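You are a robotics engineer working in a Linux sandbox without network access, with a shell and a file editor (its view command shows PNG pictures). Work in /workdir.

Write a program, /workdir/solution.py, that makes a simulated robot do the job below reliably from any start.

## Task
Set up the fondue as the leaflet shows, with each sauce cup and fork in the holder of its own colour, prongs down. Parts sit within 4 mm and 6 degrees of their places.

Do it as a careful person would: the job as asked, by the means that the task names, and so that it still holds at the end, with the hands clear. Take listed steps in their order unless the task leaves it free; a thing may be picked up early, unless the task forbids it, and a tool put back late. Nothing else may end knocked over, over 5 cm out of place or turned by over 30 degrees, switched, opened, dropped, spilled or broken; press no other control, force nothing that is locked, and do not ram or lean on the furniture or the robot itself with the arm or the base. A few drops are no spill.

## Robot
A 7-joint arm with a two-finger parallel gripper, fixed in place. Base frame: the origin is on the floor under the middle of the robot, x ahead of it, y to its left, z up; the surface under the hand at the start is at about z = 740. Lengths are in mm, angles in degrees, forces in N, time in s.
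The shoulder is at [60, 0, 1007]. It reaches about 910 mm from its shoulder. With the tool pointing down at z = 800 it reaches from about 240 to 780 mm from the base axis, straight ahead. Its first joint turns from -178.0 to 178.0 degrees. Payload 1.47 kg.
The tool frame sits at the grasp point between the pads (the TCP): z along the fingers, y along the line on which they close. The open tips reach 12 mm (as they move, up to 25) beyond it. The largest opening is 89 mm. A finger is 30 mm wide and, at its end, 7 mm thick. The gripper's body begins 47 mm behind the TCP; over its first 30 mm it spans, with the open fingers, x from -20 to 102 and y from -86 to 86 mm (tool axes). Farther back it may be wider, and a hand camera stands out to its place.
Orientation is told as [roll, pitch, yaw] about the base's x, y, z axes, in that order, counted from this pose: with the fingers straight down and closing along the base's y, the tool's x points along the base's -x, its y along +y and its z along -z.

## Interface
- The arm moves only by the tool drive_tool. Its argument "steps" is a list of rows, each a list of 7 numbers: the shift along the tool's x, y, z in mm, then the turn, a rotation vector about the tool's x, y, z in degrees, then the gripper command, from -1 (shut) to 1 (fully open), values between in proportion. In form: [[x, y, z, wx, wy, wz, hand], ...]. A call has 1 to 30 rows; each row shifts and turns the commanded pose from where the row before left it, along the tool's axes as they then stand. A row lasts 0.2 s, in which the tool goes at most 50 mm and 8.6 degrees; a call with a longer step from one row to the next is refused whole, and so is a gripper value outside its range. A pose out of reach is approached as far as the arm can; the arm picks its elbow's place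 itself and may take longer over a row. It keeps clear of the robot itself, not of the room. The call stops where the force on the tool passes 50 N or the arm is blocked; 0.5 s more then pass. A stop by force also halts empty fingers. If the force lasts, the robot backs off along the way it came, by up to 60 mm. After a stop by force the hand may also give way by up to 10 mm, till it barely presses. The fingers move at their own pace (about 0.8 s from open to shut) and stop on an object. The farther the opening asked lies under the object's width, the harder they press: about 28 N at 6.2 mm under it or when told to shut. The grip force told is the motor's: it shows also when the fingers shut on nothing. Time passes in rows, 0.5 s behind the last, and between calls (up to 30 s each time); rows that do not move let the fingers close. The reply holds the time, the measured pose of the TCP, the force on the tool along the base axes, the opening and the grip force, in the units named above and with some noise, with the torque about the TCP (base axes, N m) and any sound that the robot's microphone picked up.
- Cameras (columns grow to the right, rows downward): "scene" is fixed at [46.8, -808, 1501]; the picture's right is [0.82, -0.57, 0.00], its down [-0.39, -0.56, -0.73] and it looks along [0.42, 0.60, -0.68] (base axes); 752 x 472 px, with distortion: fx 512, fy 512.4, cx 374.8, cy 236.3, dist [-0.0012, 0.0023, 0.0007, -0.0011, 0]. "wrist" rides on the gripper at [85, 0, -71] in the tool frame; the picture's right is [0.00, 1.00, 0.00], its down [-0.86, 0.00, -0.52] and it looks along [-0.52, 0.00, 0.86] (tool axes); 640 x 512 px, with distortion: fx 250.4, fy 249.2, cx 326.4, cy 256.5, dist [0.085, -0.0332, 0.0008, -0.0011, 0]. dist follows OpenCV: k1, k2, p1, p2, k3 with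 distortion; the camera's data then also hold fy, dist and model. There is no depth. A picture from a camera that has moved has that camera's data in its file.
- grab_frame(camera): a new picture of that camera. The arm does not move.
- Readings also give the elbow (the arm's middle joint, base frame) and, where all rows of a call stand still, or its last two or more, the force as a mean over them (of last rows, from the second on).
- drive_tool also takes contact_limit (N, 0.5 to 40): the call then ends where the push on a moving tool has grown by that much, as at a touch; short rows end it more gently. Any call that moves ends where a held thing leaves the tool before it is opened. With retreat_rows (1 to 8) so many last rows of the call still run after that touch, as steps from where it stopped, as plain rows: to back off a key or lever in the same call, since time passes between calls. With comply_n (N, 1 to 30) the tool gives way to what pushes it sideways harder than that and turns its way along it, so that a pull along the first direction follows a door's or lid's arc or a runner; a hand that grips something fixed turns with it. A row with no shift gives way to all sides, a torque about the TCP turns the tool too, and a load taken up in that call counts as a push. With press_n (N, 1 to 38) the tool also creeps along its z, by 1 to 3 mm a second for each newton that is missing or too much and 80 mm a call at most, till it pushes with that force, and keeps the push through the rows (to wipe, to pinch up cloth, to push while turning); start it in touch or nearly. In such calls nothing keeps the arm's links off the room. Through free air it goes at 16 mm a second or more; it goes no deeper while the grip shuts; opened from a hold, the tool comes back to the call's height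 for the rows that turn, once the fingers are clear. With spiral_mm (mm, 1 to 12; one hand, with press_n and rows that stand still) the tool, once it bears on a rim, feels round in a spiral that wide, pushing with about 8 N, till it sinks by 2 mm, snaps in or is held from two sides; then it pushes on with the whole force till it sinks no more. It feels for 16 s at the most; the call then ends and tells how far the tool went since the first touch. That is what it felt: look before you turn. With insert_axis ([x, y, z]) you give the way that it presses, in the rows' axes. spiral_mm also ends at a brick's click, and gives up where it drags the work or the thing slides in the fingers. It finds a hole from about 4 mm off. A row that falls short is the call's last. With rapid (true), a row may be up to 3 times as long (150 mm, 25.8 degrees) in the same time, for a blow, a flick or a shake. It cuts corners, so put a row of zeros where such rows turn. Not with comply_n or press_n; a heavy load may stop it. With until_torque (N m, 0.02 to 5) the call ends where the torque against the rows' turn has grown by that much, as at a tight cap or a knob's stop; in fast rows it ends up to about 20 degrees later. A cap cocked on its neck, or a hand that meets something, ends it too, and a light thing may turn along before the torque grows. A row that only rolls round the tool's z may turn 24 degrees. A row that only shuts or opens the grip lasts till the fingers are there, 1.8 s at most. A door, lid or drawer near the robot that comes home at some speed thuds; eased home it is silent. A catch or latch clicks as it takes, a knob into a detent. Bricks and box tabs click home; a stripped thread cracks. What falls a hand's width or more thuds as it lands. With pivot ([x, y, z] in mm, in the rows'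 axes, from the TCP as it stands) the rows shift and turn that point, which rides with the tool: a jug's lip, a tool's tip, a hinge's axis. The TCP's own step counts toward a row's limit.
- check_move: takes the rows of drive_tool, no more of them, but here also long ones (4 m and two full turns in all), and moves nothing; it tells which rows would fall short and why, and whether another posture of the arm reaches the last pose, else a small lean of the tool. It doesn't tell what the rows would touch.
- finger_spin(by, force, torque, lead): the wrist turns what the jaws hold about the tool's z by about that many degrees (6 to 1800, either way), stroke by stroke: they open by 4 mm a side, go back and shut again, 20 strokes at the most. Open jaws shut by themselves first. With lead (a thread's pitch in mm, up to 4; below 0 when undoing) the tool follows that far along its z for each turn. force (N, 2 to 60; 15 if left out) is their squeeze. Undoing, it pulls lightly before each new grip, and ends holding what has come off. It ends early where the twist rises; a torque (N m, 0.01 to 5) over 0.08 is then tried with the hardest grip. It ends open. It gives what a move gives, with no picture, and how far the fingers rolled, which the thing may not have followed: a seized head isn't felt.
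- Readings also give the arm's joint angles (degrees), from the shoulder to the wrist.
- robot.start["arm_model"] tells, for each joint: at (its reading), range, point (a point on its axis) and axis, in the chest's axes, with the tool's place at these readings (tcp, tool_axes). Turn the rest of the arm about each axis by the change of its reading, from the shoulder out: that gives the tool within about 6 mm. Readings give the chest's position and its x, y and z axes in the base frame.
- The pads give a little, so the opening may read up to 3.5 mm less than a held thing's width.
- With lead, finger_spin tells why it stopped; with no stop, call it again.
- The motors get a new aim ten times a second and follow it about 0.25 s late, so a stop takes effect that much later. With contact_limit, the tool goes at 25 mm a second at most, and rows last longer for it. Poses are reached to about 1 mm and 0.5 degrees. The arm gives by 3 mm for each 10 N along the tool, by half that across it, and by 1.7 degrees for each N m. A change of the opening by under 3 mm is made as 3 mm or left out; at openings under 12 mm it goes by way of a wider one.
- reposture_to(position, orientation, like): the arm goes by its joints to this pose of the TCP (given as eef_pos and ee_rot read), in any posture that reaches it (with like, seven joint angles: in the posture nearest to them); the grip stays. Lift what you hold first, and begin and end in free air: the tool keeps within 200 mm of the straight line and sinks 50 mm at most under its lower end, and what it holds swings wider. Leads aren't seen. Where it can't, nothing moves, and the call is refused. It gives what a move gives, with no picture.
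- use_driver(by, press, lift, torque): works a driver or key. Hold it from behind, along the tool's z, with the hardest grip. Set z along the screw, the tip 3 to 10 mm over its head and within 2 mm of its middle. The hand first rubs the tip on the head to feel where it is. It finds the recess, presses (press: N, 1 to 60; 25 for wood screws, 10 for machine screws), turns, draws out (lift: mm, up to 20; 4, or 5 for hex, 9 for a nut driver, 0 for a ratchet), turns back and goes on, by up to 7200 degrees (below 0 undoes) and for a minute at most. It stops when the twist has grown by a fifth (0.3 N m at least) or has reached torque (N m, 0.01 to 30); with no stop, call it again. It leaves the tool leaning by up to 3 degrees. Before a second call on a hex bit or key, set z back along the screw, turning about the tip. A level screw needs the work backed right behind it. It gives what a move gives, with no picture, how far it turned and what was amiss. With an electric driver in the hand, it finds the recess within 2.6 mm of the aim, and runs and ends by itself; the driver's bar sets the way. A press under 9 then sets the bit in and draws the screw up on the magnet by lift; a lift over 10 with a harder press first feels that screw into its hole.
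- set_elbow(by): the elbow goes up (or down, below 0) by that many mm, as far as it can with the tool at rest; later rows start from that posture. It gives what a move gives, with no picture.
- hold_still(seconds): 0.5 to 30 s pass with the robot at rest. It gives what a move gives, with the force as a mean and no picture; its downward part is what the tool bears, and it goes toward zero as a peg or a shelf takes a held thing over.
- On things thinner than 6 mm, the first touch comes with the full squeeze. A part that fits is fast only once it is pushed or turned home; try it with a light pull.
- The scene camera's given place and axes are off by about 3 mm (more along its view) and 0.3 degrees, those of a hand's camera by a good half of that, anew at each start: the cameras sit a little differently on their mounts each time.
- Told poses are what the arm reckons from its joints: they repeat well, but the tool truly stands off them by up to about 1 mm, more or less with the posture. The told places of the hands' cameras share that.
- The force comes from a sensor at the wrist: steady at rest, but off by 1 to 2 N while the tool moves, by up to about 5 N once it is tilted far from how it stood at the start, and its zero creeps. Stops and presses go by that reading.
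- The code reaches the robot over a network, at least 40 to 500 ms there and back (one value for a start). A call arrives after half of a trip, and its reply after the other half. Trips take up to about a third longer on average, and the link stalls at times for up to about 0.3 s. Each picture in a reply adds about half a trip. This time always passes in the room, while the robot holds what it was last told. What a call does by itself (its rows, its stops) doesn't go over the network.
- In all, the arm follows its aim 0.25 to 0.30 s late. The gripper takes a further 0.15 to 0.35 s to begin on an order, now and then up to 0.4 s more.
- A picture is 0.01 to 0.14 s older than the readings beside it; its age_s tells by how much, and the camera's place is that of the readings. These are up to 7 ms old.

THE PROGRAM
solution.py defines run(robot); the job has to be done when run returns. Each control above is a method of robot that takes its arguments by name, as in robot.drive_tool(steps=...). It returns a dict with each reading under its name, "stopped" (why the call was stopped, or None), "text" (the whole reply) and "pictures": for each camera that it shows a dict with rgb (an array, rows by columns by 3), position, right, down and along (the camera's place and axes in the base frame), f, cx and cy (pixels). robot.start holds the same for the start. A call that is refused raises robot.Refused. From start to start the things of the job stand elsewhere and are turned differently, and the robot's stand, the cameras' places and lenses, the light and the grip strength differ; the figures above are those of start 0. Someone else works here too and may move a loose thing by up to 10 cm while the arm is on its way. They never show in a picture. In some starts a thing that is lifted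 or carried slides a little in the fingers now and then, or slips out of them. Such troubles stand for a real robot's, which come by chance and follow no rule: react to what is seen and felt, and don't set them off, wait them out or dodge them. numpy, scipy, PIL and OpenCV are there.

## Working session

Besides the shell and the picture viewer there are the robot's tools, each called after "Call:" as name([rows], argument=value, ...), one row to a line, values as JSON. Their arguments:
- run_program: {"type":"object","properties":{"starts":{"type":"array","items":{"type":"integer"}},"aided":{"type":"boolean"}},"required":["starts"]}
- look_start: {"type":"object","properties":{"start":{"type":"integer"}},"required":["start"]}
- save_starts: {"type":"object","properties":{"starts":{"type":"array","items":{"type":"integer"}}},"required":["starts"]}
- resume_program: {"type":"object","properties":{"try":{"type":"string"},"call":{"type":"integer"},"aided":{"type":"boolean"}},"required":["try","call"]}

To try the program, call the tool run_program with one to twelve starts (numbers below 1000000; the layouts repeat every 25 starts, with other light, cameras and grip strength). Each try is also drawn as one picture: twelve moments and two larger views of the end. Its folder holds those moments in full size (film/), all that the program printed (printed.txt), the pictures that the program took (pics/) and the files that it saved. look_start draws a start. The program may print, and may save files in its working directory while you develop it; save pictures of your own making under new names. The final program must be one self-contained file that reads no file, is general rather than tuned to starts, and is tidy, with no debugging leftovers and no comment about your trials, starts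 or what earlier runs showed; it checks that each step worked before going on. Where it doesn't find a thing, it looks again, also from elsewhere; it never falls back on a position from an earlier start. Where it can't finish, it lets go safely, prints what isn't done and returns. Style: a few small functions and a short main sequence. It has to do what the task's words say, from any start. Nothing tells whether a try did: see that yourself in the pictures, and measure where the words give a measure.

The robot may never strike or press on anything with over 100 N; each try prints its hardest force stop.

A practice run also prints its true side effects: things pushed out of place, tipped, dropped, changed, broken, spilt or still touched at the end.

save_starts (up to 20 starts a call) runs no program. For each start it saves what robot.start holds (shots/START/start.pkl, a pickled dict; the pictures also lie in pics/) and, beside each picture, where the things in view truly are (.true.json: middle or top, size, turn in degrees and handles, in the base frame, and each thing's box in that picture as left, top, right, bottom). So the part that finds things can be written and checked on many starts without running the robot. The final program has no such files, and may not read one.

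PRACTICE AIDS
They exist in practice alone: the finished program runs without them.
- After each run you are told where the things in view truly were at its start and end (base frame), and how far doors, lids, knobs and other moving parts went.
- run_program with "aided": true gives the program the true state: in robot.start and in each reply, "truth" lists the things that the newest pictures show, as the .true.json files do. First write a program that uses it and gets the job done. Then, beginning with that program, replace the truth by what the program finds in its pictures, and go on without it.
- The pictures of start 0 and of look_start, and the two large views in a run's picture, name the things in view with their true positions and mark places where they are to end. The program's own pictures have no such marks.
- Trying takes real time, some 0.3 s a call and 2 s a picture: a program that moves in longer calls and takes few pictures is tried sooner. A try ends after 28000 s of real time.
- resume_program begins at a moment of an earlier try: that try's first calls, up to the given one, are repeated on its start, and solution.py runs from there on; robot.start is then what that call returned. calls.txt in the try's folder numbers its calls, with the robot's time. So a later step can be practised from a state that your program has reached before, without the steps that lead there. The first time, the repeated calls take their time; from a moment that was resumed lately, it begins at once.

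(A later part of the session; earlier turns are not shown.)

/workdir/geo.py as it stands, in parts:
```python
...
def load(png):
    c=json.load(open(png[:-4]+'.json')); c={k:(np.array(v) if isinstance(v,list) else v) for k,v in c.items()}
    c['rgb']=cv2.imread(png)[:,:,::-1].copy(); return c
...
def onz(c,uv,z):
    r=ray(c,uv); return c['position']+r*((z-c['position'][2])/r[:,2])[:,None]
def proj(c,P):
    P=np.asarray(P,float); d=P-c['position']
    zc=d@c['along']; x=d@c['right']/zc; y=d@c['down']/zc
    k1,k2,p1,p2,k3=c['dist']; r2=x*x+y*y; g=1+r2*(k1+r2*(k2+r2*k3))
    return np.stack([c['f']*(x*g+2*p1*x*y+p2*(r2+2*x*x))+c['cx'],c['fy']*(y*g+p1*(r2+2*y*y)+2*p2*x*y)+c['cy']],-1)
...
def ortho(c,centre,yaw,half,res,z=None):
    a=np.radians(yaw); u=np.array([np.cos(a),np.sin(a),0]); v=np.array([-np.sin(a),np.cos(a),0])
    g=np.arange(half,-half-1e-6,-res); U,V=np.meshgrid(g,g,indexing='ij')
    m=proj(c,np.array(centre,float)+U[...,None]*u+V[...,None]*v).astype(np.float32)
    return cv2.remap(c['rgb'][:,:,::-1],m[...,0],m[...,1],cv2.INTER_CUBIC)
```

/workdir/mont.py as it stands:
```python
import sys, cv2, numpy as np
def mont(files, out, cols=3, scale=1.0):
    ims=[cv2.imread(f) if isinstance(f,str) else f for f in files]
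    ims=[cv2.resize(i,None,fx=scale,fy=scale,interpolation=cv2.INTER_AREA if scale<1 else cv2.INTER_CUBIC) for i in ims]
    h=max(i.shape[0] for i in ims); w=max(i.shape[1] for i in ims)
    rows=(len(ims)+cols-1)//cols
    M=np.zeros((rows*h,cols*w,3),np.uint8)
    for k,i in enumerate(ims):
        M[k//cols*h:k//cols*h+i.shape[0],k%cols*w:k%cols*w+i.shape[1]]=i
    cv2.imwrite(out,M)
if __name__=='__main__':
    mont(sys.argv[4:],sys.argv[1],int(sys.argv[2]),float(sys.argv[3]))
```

View /workdir/v/a.png

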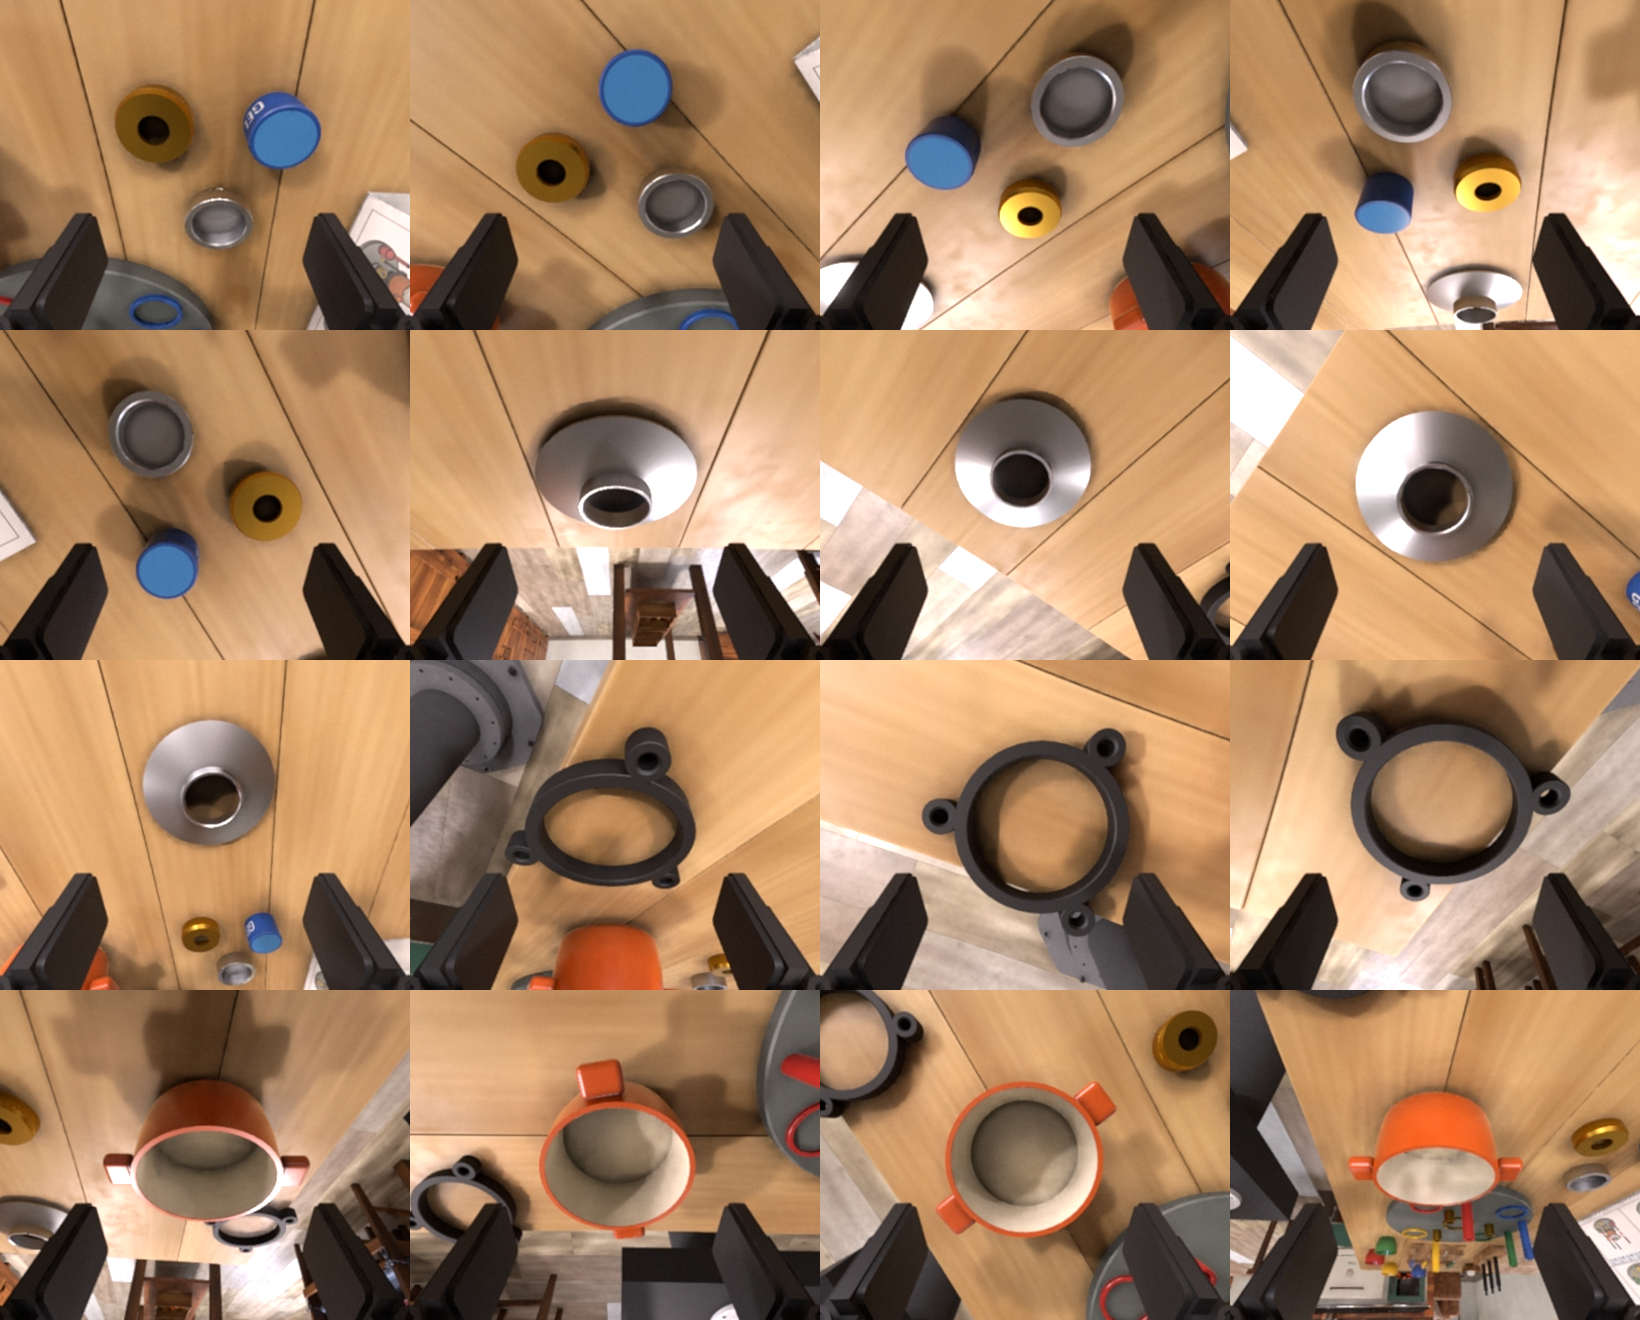

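View /workdir/v/b.png

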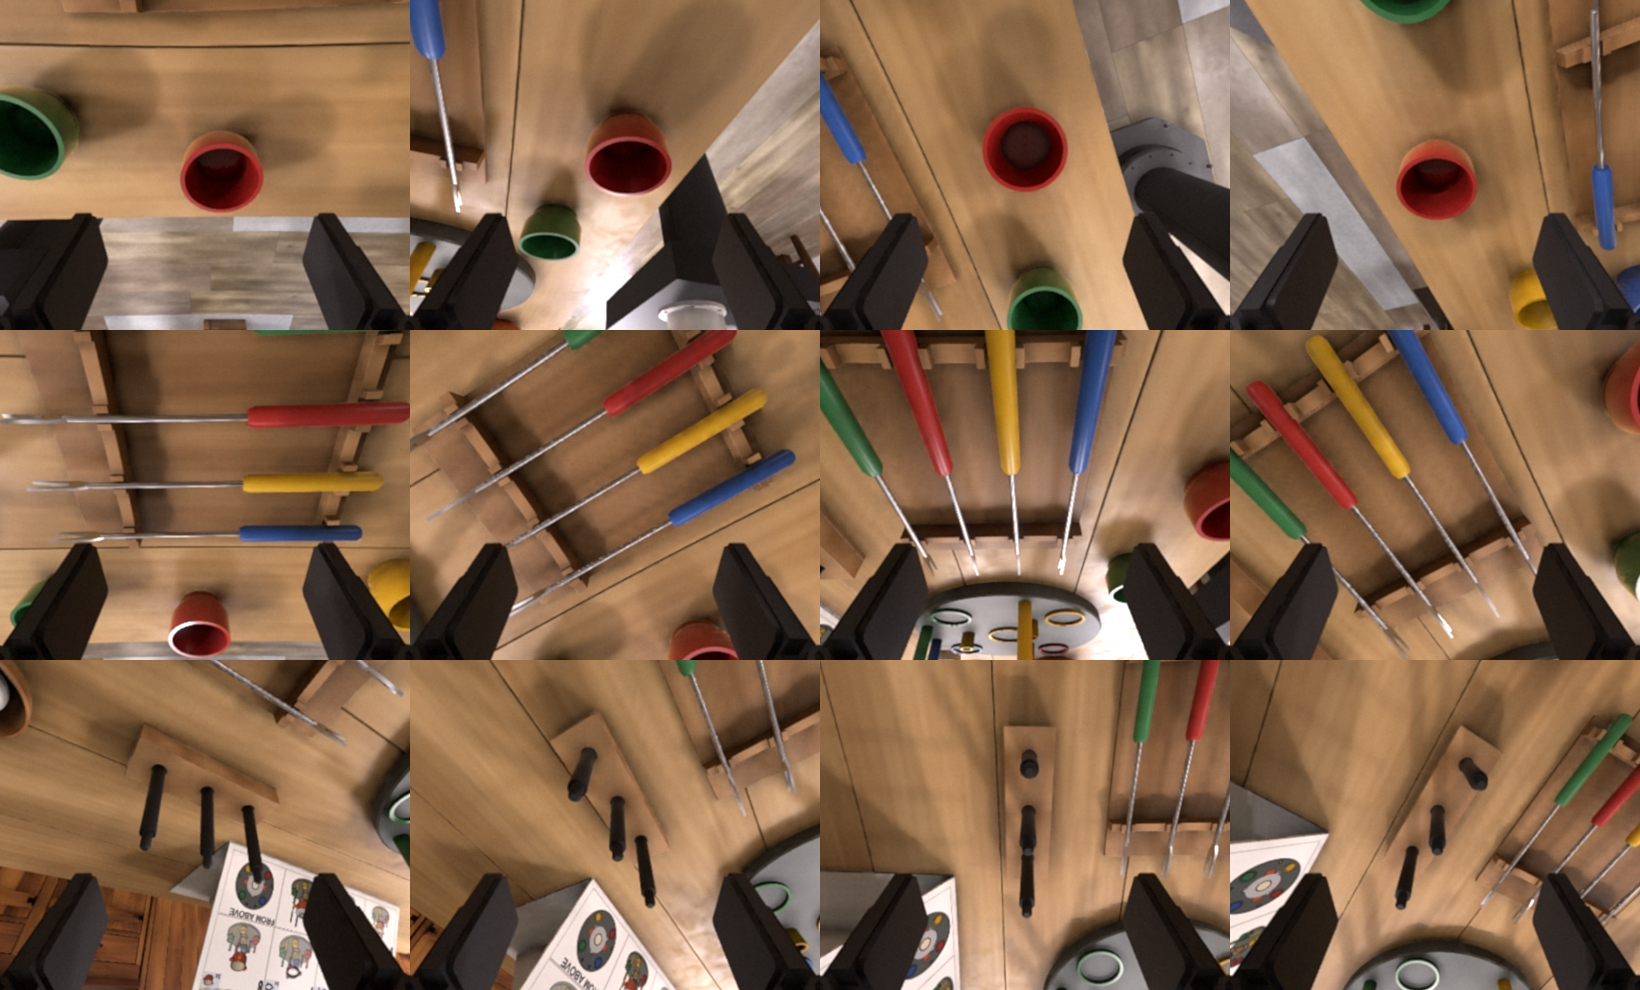

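View /workdir/v/c.png

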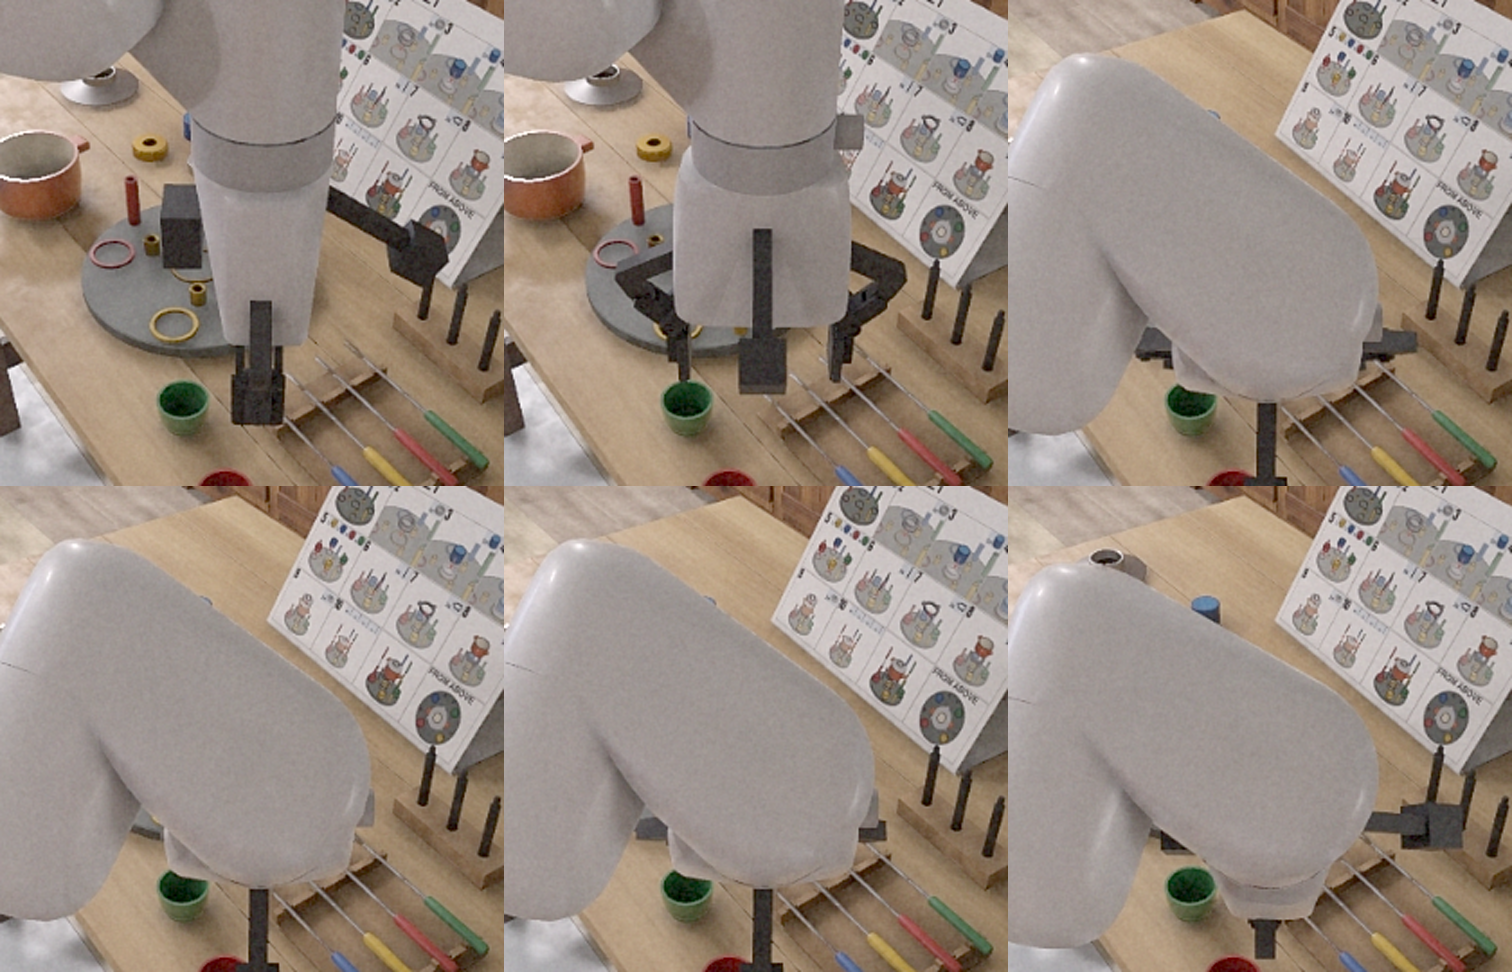

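```bash
cd /workdir; cat > meas.py <<'E'
import numpy as np, cv2, glob
from geo import *
from scipy.spatial.transform import Rotation as Rot
from scipy.optimize import least_squares
def corrected(c,m):
    R=np.array([c['right'],c['down'],c['along']]).T; R=Rot.from_matrix(R).as_matrix()
    d=dict(c); d['position']=c['position']+R@m[:3]; R=R@Rot.from_rotvec(m[3:],degrees=True).as_matrix()
    d['right'],d['down'],d['along']=R.T; return d
def prep(f):
    c=load(f); c['img']=cv2.GaussianBlur(c['rgb'].astype(np.float32),(0,0),0.6)
    m=np.zeros(c['rgb'].shape[:2],np.uint8)
    for poly in ([(190,297),(220,297),(235,345),(225,400),(190,470),(0,512),(0,440),(100,400)],[(428,297),(460,297),(560,400),(640,440),(640,512),(460,470),(415,350)],[(0,465),(640,465),(640,512),(0,512)]):
        cv2.fillPoly(m,[np.array(poly)],1)
    c['mask']=m; c['name']=f[-13:-10]; return c
def circ(x,y,z,r,n=36,a=None):
    a=np.arange(n)*2*np.pi/n if a is None else a
    return np.c_[x+r*np.cos(a),y+r*np.sin(a),np.full(len(a),z)],np.c_[-np.sin(a),np.cos(a),0*a]
def edges(c,P,T,w):
    q=proj(c,P); t=proj(c,P+0.1*T)-q; t/=np.linalg.norm(t,axis=1)[:,None]; n=np.c_[-t[:,1],t[:,0]]
    s=np.arange(-w-1,w+1.01,0.25); g=(q[:,None]+s[None,:,None]*n[:,None]).astype(np.float32)
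    pr=cv2.remap(c['img'],g[...,0],g[...,1],cv2.INTER_CUBIC)
    d=np.linalg.norm(pr[:,4:]-pr[:,:-4],axis=2); s=s[2:-2]
    pk=(d[:,1:-1]>=d[:,:-2])&(d[:,1:-1]>d[:,2:]); sc=d[:,1:-1]*pk*np.exp(-0.5*(s[1:-1]/(0.6*w))**2); k=sc.argmax(1)+1; i=np.arange(len(q))
    a,b,e=d[i,k-1],d[i,k],d[i,k+1]; off=s[k]+0.125*(a-e)/np.minimum(a-2*b+e,-1e-6)
    qi=np.round(q).astype(int); ok=(qi[:,0]>4)&(qi[:,0]<635)&(qi[:,1]>4)&(qi[:,1]<507)&((P-c['position'])@c['along']>20)
    ok[ok]&=c['mask'][qi[ok,1],qi[ok,0]]==0
    ok&=sc.max(1)>2
    return q+np.where(ok,off,0)[:,None]*n,n,ok*b/(b+8)
def bundle(C,model,p,mount,free_mount=False,ws=(4,3,2,2,1.5),fixed=()):
    keys=[k for k in p if k not in fixed]; p=dict(p); mount=np.array(mount,float)
    for w in ws:
        obs=[]
        for c in C:
            cc=corrected(c,mount); L=model(p,cc); P=np.concatenate([l[0] for l in L]); T=np.concatenate([l[1] for l in L]); obs.append(edges(cc,P,T,w))
        x0=np.r_[[p[k] for k in keys],mount if free_mount else []]
        def res(x):
            pp={**p,**dict(zip(keys,x))}; m=x[-6:] if free_mount else mount; r=[]
            for c,(e,n,wt) in zip(C,obs):
                cc=corrected(c,m); r.append(((proj(cc,np.concatenate([l[0] for l in model(pp,cc)]))-e)*n).sum(1)*wt)
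            return np.concatenate(r+[0.02*(x-x0)])
        s=least_squares(res,x0,loss='cauchy',f_scale=0.4,max_nfev=10)
        p.update(zip(keys,s.x))
        if free_mount: mount=s.x[-6:]
    r=s.fun[np.abs(s.fun)>0]
    print('med',round(np.median(np.abs(r)),3),{k:round(float(v),2) for k,v in p.items()}, np.round(mount,3) if free_mount else '')
    return p,mount
def draw(C,model,p,mount,centre,half=80,sc=2.5,gain=1.3):
    out=[]
    for c in C:
        cc=corrected(c,mount); o=proj(cc,np.array(centre,float)); M=np.array([[sc,0,sc*(half-o[0])],[0,sc,sc*(half-o[1])]])
        im=cv2.warpAffine(np.clip(255*(c['rgb'][:,:,::-1]/255*gain)**0.8,0,255).astype(np.uint8),M,(int(2*half*sc),)*2,flags=cv2.INTER_CUBIC)
        for l in model(p,cc):
            for q in proj(cc,l[0]): cv2.circle(im,tuple(np.round((q-o+half)*sc*16).astype(int)),14,(255,255,0),-1,cv2.LINE_AA,4)
        out.append(im)
    return out
def wall(cc,x,y,z0,r0,z1,r1,n=8,foot=True,lo=0.05,hi=0.95):
    e=cc['position']-[x,y,0]; az=np.arctan2(e[1],e[0]); D=np.hypot(e[0],e[1]); k=(r1-r0)/(z1-z0)
    h=np.arccos(np.clip((r0+k*(e[2]-z0))/D,-1,0.999)); out=[]
    for s in (-1,1):
        a=az+s*h; u=np.array([np.cos(a),np.sin(a),0]); f=np.linspace(lo,hi,n)[:,None]
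        A=np.array([x,y,z0])+r0*u; B=np.array([x,y,z1])+r1*u; out.append((A+f*(B-A),np.tile((B-A)/np.linalg.norm(B-A),(n,1))))
    if foot: out.append(circ(x,y,z0,r0,a=az+np.linspace(-h,h,12)*0.9))
    return out
E
cat > m1.py <<'E'
from meas import *
from mont import mont
C=[prep(f) for f in sorted(glob.glob('runs/005_start0/pics/*wrist.png'))[1:13]]
def slab(p,cc):
    L=[]
    pol=lambda r,a:(p['x']+r*np.cos(np.radians(a+p['yaw'])),p['y']+r*np.sin(np.radians(a+p['yaw'])))
    for a in (45,135,-45,-135):
        L+=[circ(*pol(p['Rr'],a),p['zr'],p['ro']),circ(*pol(p['Rr'],a),p['zri'],p['ri'])]
    for a in (p['a1'],p['a2'],p['a3'],p['a4']):
        L+=[circ(*pol(p['Rt'],a),p['zt'],p['ti'],16)]+wall(cc,*pol(p['Rt'],a),756,p['to'],828,p['to'],foot=False,lo=.2,hi=.85)
    for a in (0,120,-120):
        L+=[circ(*pol(p['Rs'],a),p['zs'],p['si'],16),circ(*pol(p['Rs'],a),p['zs'],p['so'],16)]
    L+=[circ(p['x'],p['y'],p['zc'],p['co']),circ(p['x'],p['y'],p['zc'],p['ci']),circ(p['x'],p['y'],p['z0'],p['R'],90)]
    return L
p=dict(x=506,y=-44,yaw=-1,Rr=115,zr=757,zri=757,ro=29,ri=23,a1=15,a2=-15,a3=100,a4=-100,Rt=127,zt=828,ti=5.5,to=9,Rs=67,zs=774,si=6.5,so=10,zc=757,co=34.5,ci=31,z0=754,R=145)
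p,m=bundle(C,slab,p,np.zeros(6),True)
mont(draw(C[:4],slab,p,m,[506,-44,756],160,2.5),'v/a.png',2,1)
C=[prep(f) for f in sorted(glob.glob('runs/006_start0/pics/*wrist.png'))[1:4]]
bundle(C,slab,p,np.zeros(6),True,fixed=list(p)[3:])
E
time python3 m1.py
```

```text
med 0.202 {'x': 505.7, 'y': -43.97, 'yaw': -1.45, 'Rr': 110.92, 'zr': 762.63, 'zri': 762.33, 'ro': 27.98, 'ri': 23.26, 'a1': 14.88, 'a2': -15.08, 'a3': 99.92, 'a4': -99.94, 'Rt': 125.85, 'zt': 826.78, 'ti': 4.81, 'to': 8.35, 'Rs': 64.83, 'zs': 778.69, 'si': 6.17, 'so': 9.93, 'zc': 757.54, 'co': 33.03, 'ci': 30.18, 'z0': 756.51, 'R': 144.24} [4.99e-01 1.12e-01 2.61e+00 7.10e-02 9.60e-02 1.00e-03]
med 0.199 {'x': 505.82, 'y': -44.0, 'yaw': -11.5, 'Rr': 110.92, 'zr': 762.63, 'zri': 762.33, 'ro': 27.98, 'ri': 23.26, 'a1': 14.88, 'a2': -15.08, 'a3': 99.92, 'a4': -99.94, 'Rt': 125.85, 'zt': 826.78, 'ti': 4.81, 'to': 8.35, 'Rs': 64.83, 'zs': 778.69, 'si': 6.17, 'so': 9.93, 'zc': 757.54, 'co': 33.03, 'ci': 30.18, 'z0': 756.51, 'R': 144.24} [13.053  1.201  2.985  0.043 -2.748  9.647]
real	0m14.933s
user	0m19.125s
sys	0m0.211s
```

View /workdir/v/a.png

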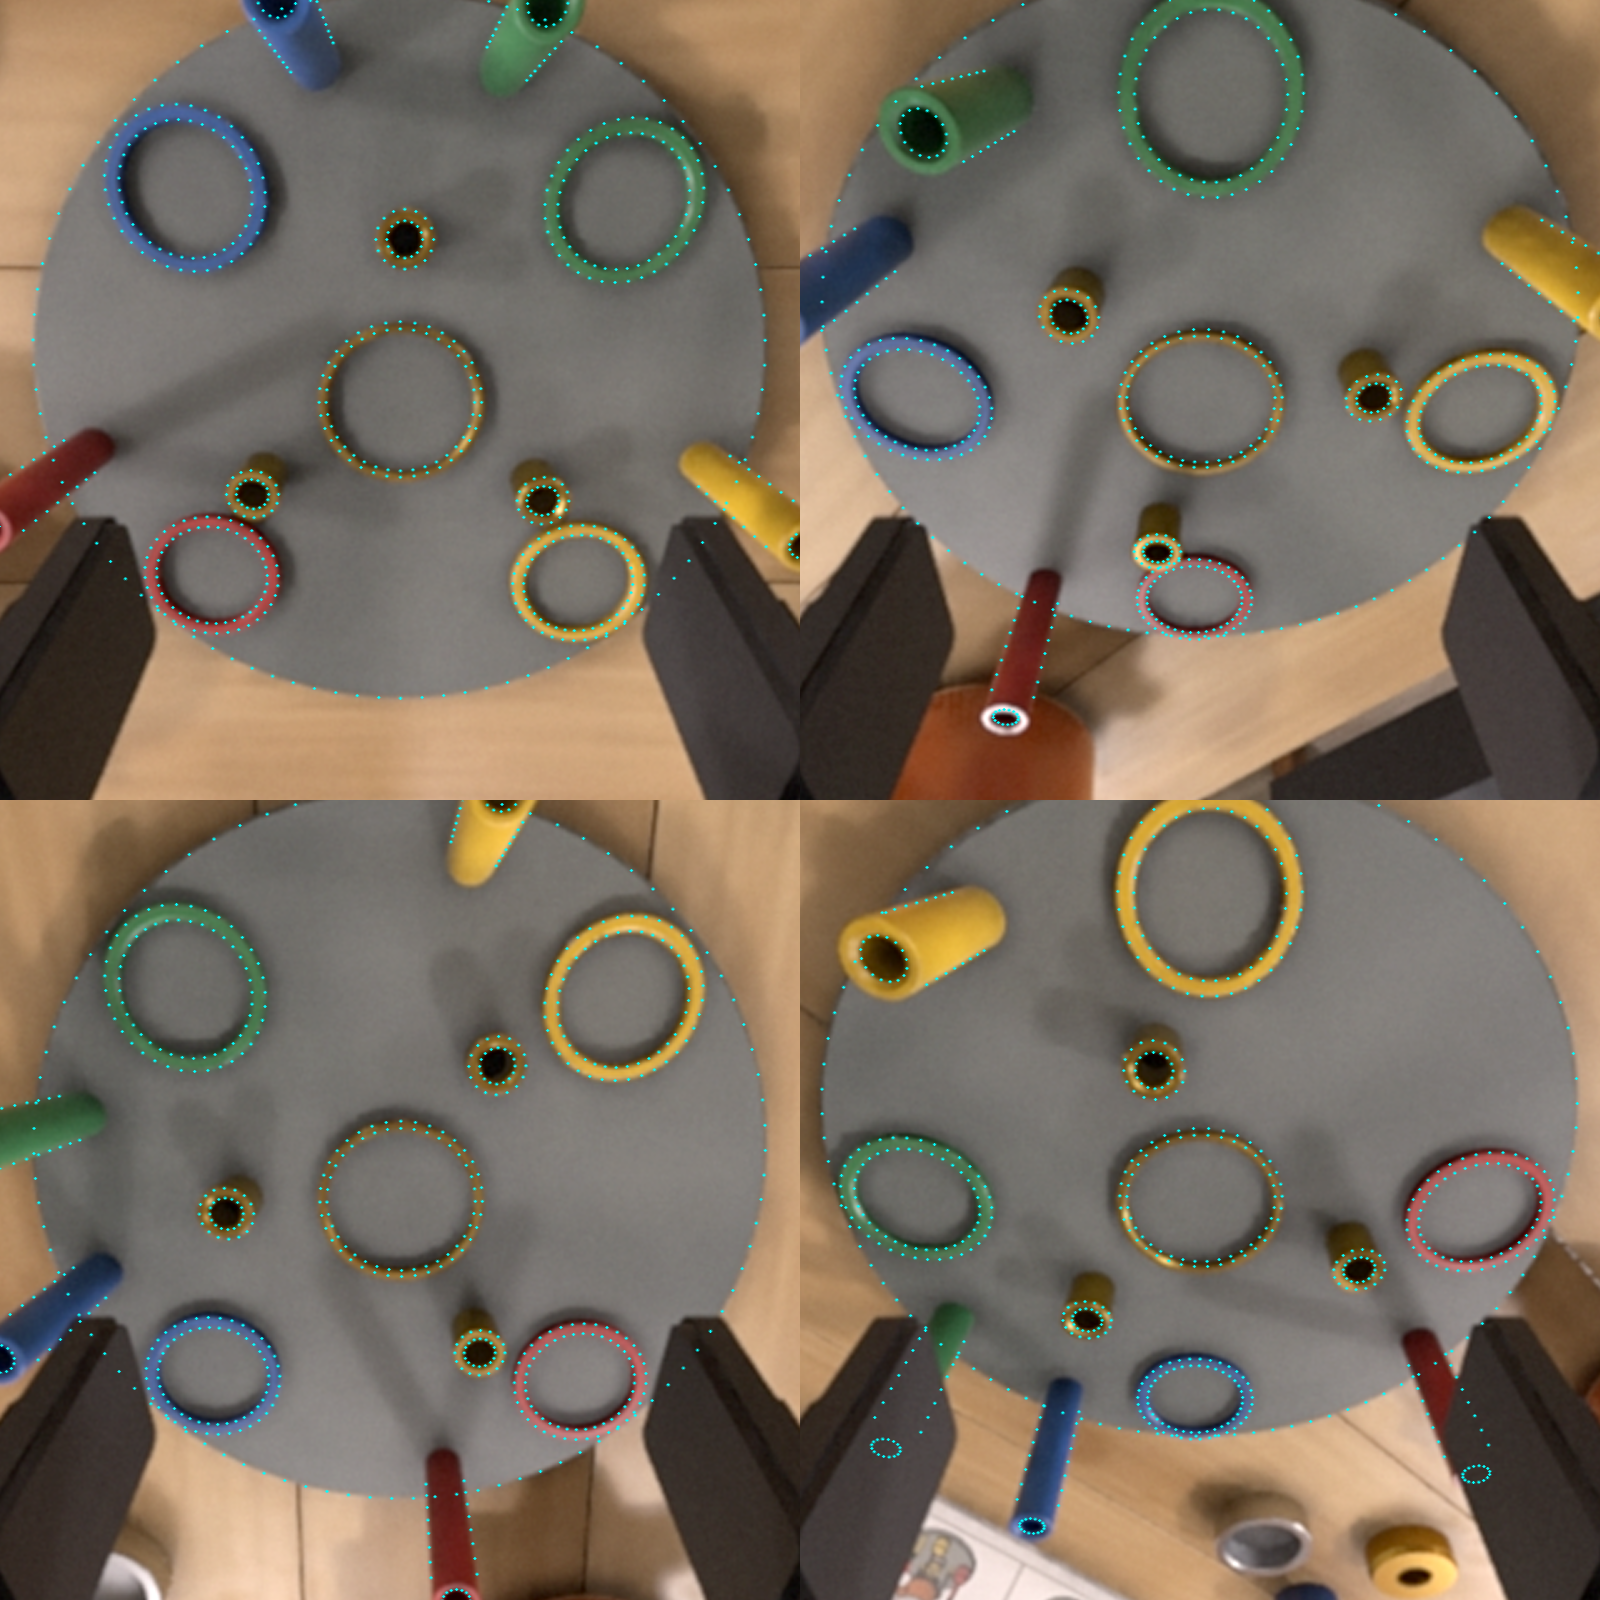

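```bash
cd /workdir; sed -i 's/return np.concatenate(r+\[0.02\*(x-x0)\])/return np.concatenate(r+[0.02*(x-x0)]+([np.repeat(m\/[1.5,1.5,2.5,.2,.2,.2]*0.15,30)] if free_mount else []))/' meas.py
cat > m1.py <<'E'
from meas import *
from mont import mont
C=[prep(f) for f in sorted(glob.glob('runs/005_start0/pics/*wrist.png'))[1:14]+[f'runs/004_start0/pics/{n:03d}_wrist.png' for n in (20,22,35,38,40,42)]+['shots/0/pics/000_wrist.png']]
def slab(p,cc):
    L=[]
    pol=lambda r,a:(p['x']+r*np.cos(np.radians(a+p['yaw'])),p['y']+r*np.sin(np.radians(a+p['yaw'])))
    for a in (45,135,-45,-135):
        L+=[circ(*pol(p['Rr'],a),p['zr'],p['ro']),circ(*pol(p['Rr'],a),p['zri'],p['ri'])]
    for a in (15,-15,100,-100):
        L+=[circ(*pol(p['Rt'],a),p['zt'],p['ti'],16)]+wall(cc,*pol(p['Rt2'],a),756,p['to'],828,p['to'],foot=False,lo=.2,hi=.85)
    for a in (0,120,-120):
        L+=[circ(*pol(p['Rs'],a),p['zs'],p['si'],16),circ(*pol(p['Rs'],a),p['zs2'],p['so'],16)]
    L+=[circ(p['x'],p['y'],p['zc'],p['co']),circ(p['x'],p['y'],p['zc'],p['ci']),circ(p['x'],p['y'],p['z0'],p['R'],90)]
    return L
p=dict(x=505.7,y=-44,yaw=-1.4,Rr=111,zr=762,zri=762,ro=28,ri=23.2,Rt=126,Rt2=126,zt=827,ti=4.8,to=8.4,Rs=65,zs=779,zs2=779,si=6.2,so=10,zc=757,co=33,ci=30.2,z0=756,R=144.5)
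p,m=bundle(C,slab,p,[.5,.1,2.6,.07,.1,0],True,ws=(3,2,1.5,1.5))
np.save('m0.npy',m)
E
time python3 m1.py
cat > m2.py <<'E'
from meas import *
from mont import mont
m=np.load('m0.npy')
F=sorted(glob.glob('runs/006_start0/pics/*wrist.png'))[1:]
V=lambda a,b:[prep(f) for f in F[a:b]]
out=[]
def top(*names):
    return lambda p,cc:[circ(p['x'],p['y'],p['z'+n],p['r'+n]) for n in names]
C=V(3,8)
f=lambda p,cc:top('o','i')(p,cc)+wall(cc,p['x'],p['y'],741,p['rb'],756,p['ro'])[2:]+[circ(p['x'],p['y'],p['zf'],p['rf'])]
p,_=bundle(C,f,dict(x=651,y=153,zo=757,ro=29,zi=757,ri=23,rb=28,zf=743,rf=22),m); out+=draw(C[:4],f,p,m,[651,153,750],50,4)
f=lambda p,cc:top('o','i')(p,cc)+wall(cc,p['x'],p['y'],741,p['rb'],771,p['ro'])
p,_=bundle(C,f,dict(x=689,y=240,zo=771,ro=22,zi=772,ri=19.5,rb=22),m); out+=draw(C[:4],f,p,m,[689,240,756],50,4)
f=lambda p,cc:top('o','i')(p,cc)+wall(cc,p['x'],p['y'],741,p['rb'],756,p['ro'])[2:]
p,_=bundle(C,f,dict(x=604,y=240,zo=756,ro=26,zi=757,ri=10,rb=26),m); out+=draw(C[:4],f,p,m,[604,240,750],50,4)
C=V(8,12)
f=top('o','i','b')
p,_=bundle(C,f,dict(x=633,y=452,zo=771,ro=26,zi=772,ri=22,rb=63,zb=746),m); out+=draw(C,f,p,m,[633,452,756],100,2)
C=V(19,23)
f=lambda p,cc:top('o','i')(p,cc)+wall(cc,p['x'],p['y'],741,p['rb'],756,p['rm'])[2:]+wall(cc,p['x'],p['y'],756,p['rm'],775,p['ro'])[:2]
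p,_=bundle(C,f,dict(x=336,y=-362,zo=775.5,ro=27,zi=776,ri=23.5,rb=21,rm=26),m); out+=draw(C,f,p,m,[336,-362,760],66.6,3)
mont(out,'v/a.png',4,1)
E
python3 m2.py
```

```text
med 0.219 {'x': 505.71, 'y': -43.98, 'yaw': -1.45, 'Rr': 110.94, 'zr': 762.61, 'zri': 762.31, 'ro': 27.97, 'ri': 23.27, 'Rt': 125.87, 'Rt2': 125.95, 'zt': 826.64, 'ti': 4.79, 'to': 8.29, 'Rs': 64.84, 'zs': 778.73, 'zs2': 778.77, 'si': 6.11, 'so': 9.96, 'zc': 758.52, 'co': 33.12, 'ci': 29.97, 'z0': 756.07, 'R': 144.59} [ 0.468 -0.194  2.575  0.003  0.104 -0.012]
med 0.181 {'x': 650.04, 'y': 153.35, 'zo': 757.25, 'ro': 29.16, 'zi': 756.9, 'ri': 22.73, 'rb': 26.09, 'zf': 741.11, 'rf': 21.85} 
med 0.191 {'x': 688.28, 'y': 239.89, 'zo': 771.3, 'ro': 21.83, 'zi': 773.09, 'ri': 19.02, 'rb': 21.65} 
med 0.127 {'x': 604.05, 'y': 239.9, 'zo': 757.33, 'ro': 25.01, 'zi': 757.41, 'ri': 10.55, 'rb': 26.85} 
med 0.302 {'x': 632.05, 'y': 451.96, 'zo': 771.68, 'ro': 25.03, 'zi': 771.7, 'ri': 25.03, 'rb': 64.11, 'zb': 746.74} 
med 0.141 {'x': 335.87, 'y': -361.27, 'zo': 775.58, 'ro': 27.89, 'zi': 775.7, 'ri': 24.69, 'rb': 22.48, 'rm': 25.18} 
real	0m20.435s
user	0m23.853s
sys	0m0.132s
```

View /workdir/v/a.png

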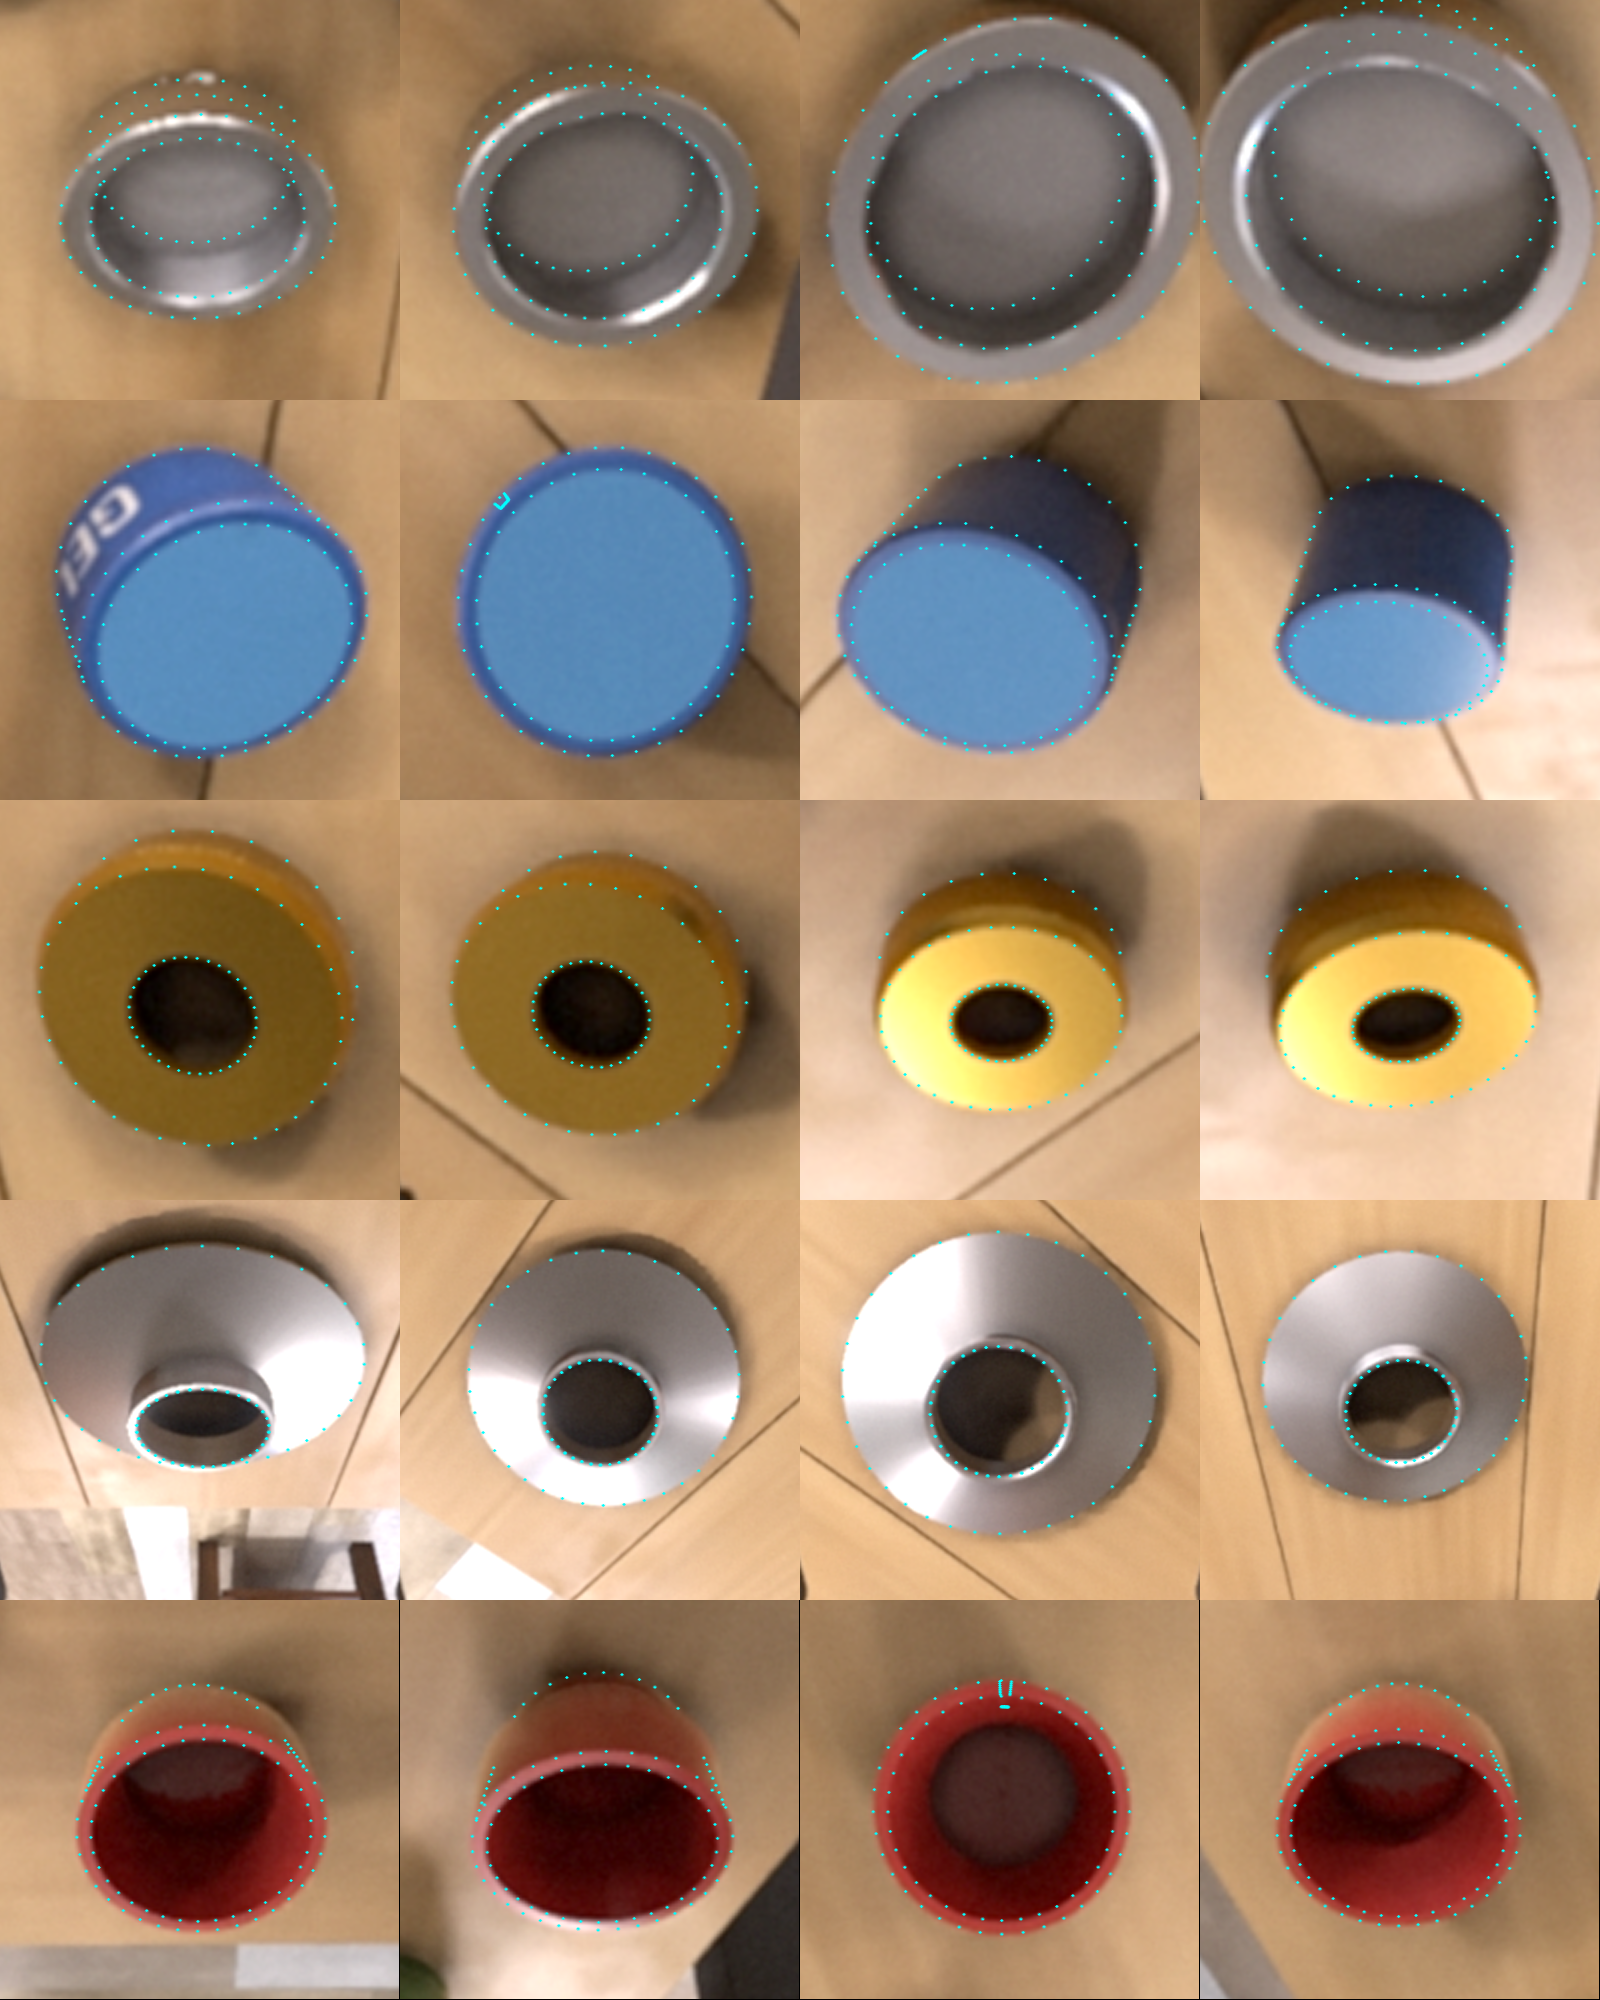

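```bash
cd /workdir; cat >> meas.py <<'E'
def line(A,B,n=8):
    A=np.array(A,float);B=np.array(B,float);f=np.linspace(.1,.9,n)[:,None]; return A+f*(B-A),np.tile((B-A)/np.linalg.norm(B-A),(n,1))
def rod(cc,A,B,r,n=10):
    A=np.array(A,float);B=np.array(B,float); s=np.cross(B-A,cc['position']-A); s/=np.linalg.norm(s)
    return [line(A+k*r*s,B+k*r*s,n) for k in ((-1,1) if r else (0,))]
E
cat > m2.py <<'E'
from meas import *
from mont import mont
m=np.load('m0.npy')
F=sorted(glob.glob('runs/006_start0/pics/*wrist.png'))[1:]
V=lambda a,b:[prep(f) for f in F[a:b]]
out=[]
def top(*names):
    return lambda p,cc:[circ(p['x'],p['y'],p['z'+n],p['r'+n],48) for n in names]
pol=lambda p,r,a:(p['x']+r*np.cos(np.radians(a+p['yaw'])),p['y']+r*np.sin(np.radians(a+p['yaw'])))
C=V(12,15)+[prep('runs/004_start0/pics/033_wrist.png')]
def f(p,cc):
    L=top('o','i')(p,cc)
    for a in (0,120,240): L+=[circ(*pol(p,p['Re'],a),p['ze'],p['ei'],14),circ(*pol(p,p['Re'],a),p['ze2'],p['eo'],a=np.radians(a+p['yaw']+np.linspace(-110,110,12)))]
    return L
p,_=bundle(C,f,dict(x=315,y=415,yaw=102,zo=753,ro=56,zi=753,ri=46,Re=65,ze=756,ze2=756,ei=5.5,eo=11.5),m,ws=(5,4,3,2,2,1.5)); out+=draw(C,f,p,m,[315,415,750],125,1.6)
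C=V(15,19)
def f(p,cc):
    L=top('o','i')(p,cc)+wall(cc,p['x'],p['y'],p['zb'],p['rb'],800,p['rm'])
    for a in (0,180):
        R=Rot.from_euler('z',a+p['yaw'],degrees=True); P=lambda x,y:R.apply([x,y,p['zh']])+[p['x'],p['y'],0]
        L+=[line(P(64,s*p['hw']),P(84,s*p['hw'])) for s in (-1,1)]+[line(P(p['hl'],-12),P(p['hl'],12))]
    return L
p,_=bundle(C,f,dict(x=414,y=222,yaw=9,zo=813,ro=62,zi=814,ri=57,zb=746,rb=52,rm=61,zh=802,hw=14,hl=86),m,ws=(5,4,3,2,2,1.5)); out+=draw(C,f,p,m,[414,222,790],125,1.6)
C=V(27,31)
def f(p,cc):
    return wall(cc,p['x'],p['y'],765,p['r'],838,p['r'],foot=False)+wall(cc,p['x'],p['y'],843,p['rp'],850,p['rp'],foot=False,n=3)+[circ(p['x'],p['y'],p['zt'],p['rt'],10),circ(p['x'],p['y'],p['zs'],p['r'],10)]
p,_=bundle(C,f,dict(x=671,y=-328,r=6,rp=4,zt=851,rt=3.5,zs=840),m); out+=draw(C,f,p,m,[671,-328,820],40,5,2)
C=V(23,27)
def f(p,cc):
    P=lambda s,z=0:np.array([*pol(p,s,0),p['z']+p['k']*s/100+z])
    return rod(cc,P(-105),P(-30),p['r'])+rod(cc,P(-15),P(75),p['rs'])
p,_=bundle(C,f,dict(x=489,y=-366,yaw=91,z=762,k=0,r=6,rs=2),m,fixed=['y']); out+=draw(C,f,p,m,[489,-366,762],133,1.5)
mont(out,'v/a.png',4,1)
o=[]
for c in C[:2]+[prep('runs/004_start0/pics/042_wrist.png')]:
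    cc=corrected(c,m); im=ortho(cc,[489,-366,762],p['yaw']-90,130,0.16)[500:1150]; o.append(np.clip(im*1.4,0,255).astype(np.uint8))
for im in o:
    for s in range(-120,121,10): cv2.line(im,(int((130-s)/.16),0),(int((130-s)/.16),15 if s%50 else 35),(255,255,255),1)
mont([i[150:470] for i in o]+[o[0][:60]],'v/b.png',1,1)
E
python3 m2.py
```

```text
med 0.232 {'x': 315.29, 'y': 414.43, 'yaw': 101.87, 'zo': 753.13, 'ro': 56.61, 'zi': 755.8, 'ri': 46.17, 'Re': 64.88, 'ze': 756.69, 'ze2': 757.21, 'ei': 4.28, 'eo': 11.2} 
med 0.169 {'x': 413.73, 'y': 221.98, 'yaw': 8.71, 'zo': 814.16, 'ro': 61.86, 'zi': 814.12, 'ri': 57.65, 'zb': 744.89, 'rb': 56.43, 'rm': 58.95, 'zh': 802.8, 'hw': 15.41, 'hl': 85.63} 
med 0.163 {'x': 670.29, 'y': -327.51, 'r': 5.77, 'rp': 3.59, 'zt': 850.3, 'rt': 2.49, 'zs': 836.87} 
med 0.232 {'x': 488.37, 'y': -366.0, 'yaw': 91.34, 'z': 762.7, 'k': 1.58, 'r': 6.07, 'rs': 1.05} 
```

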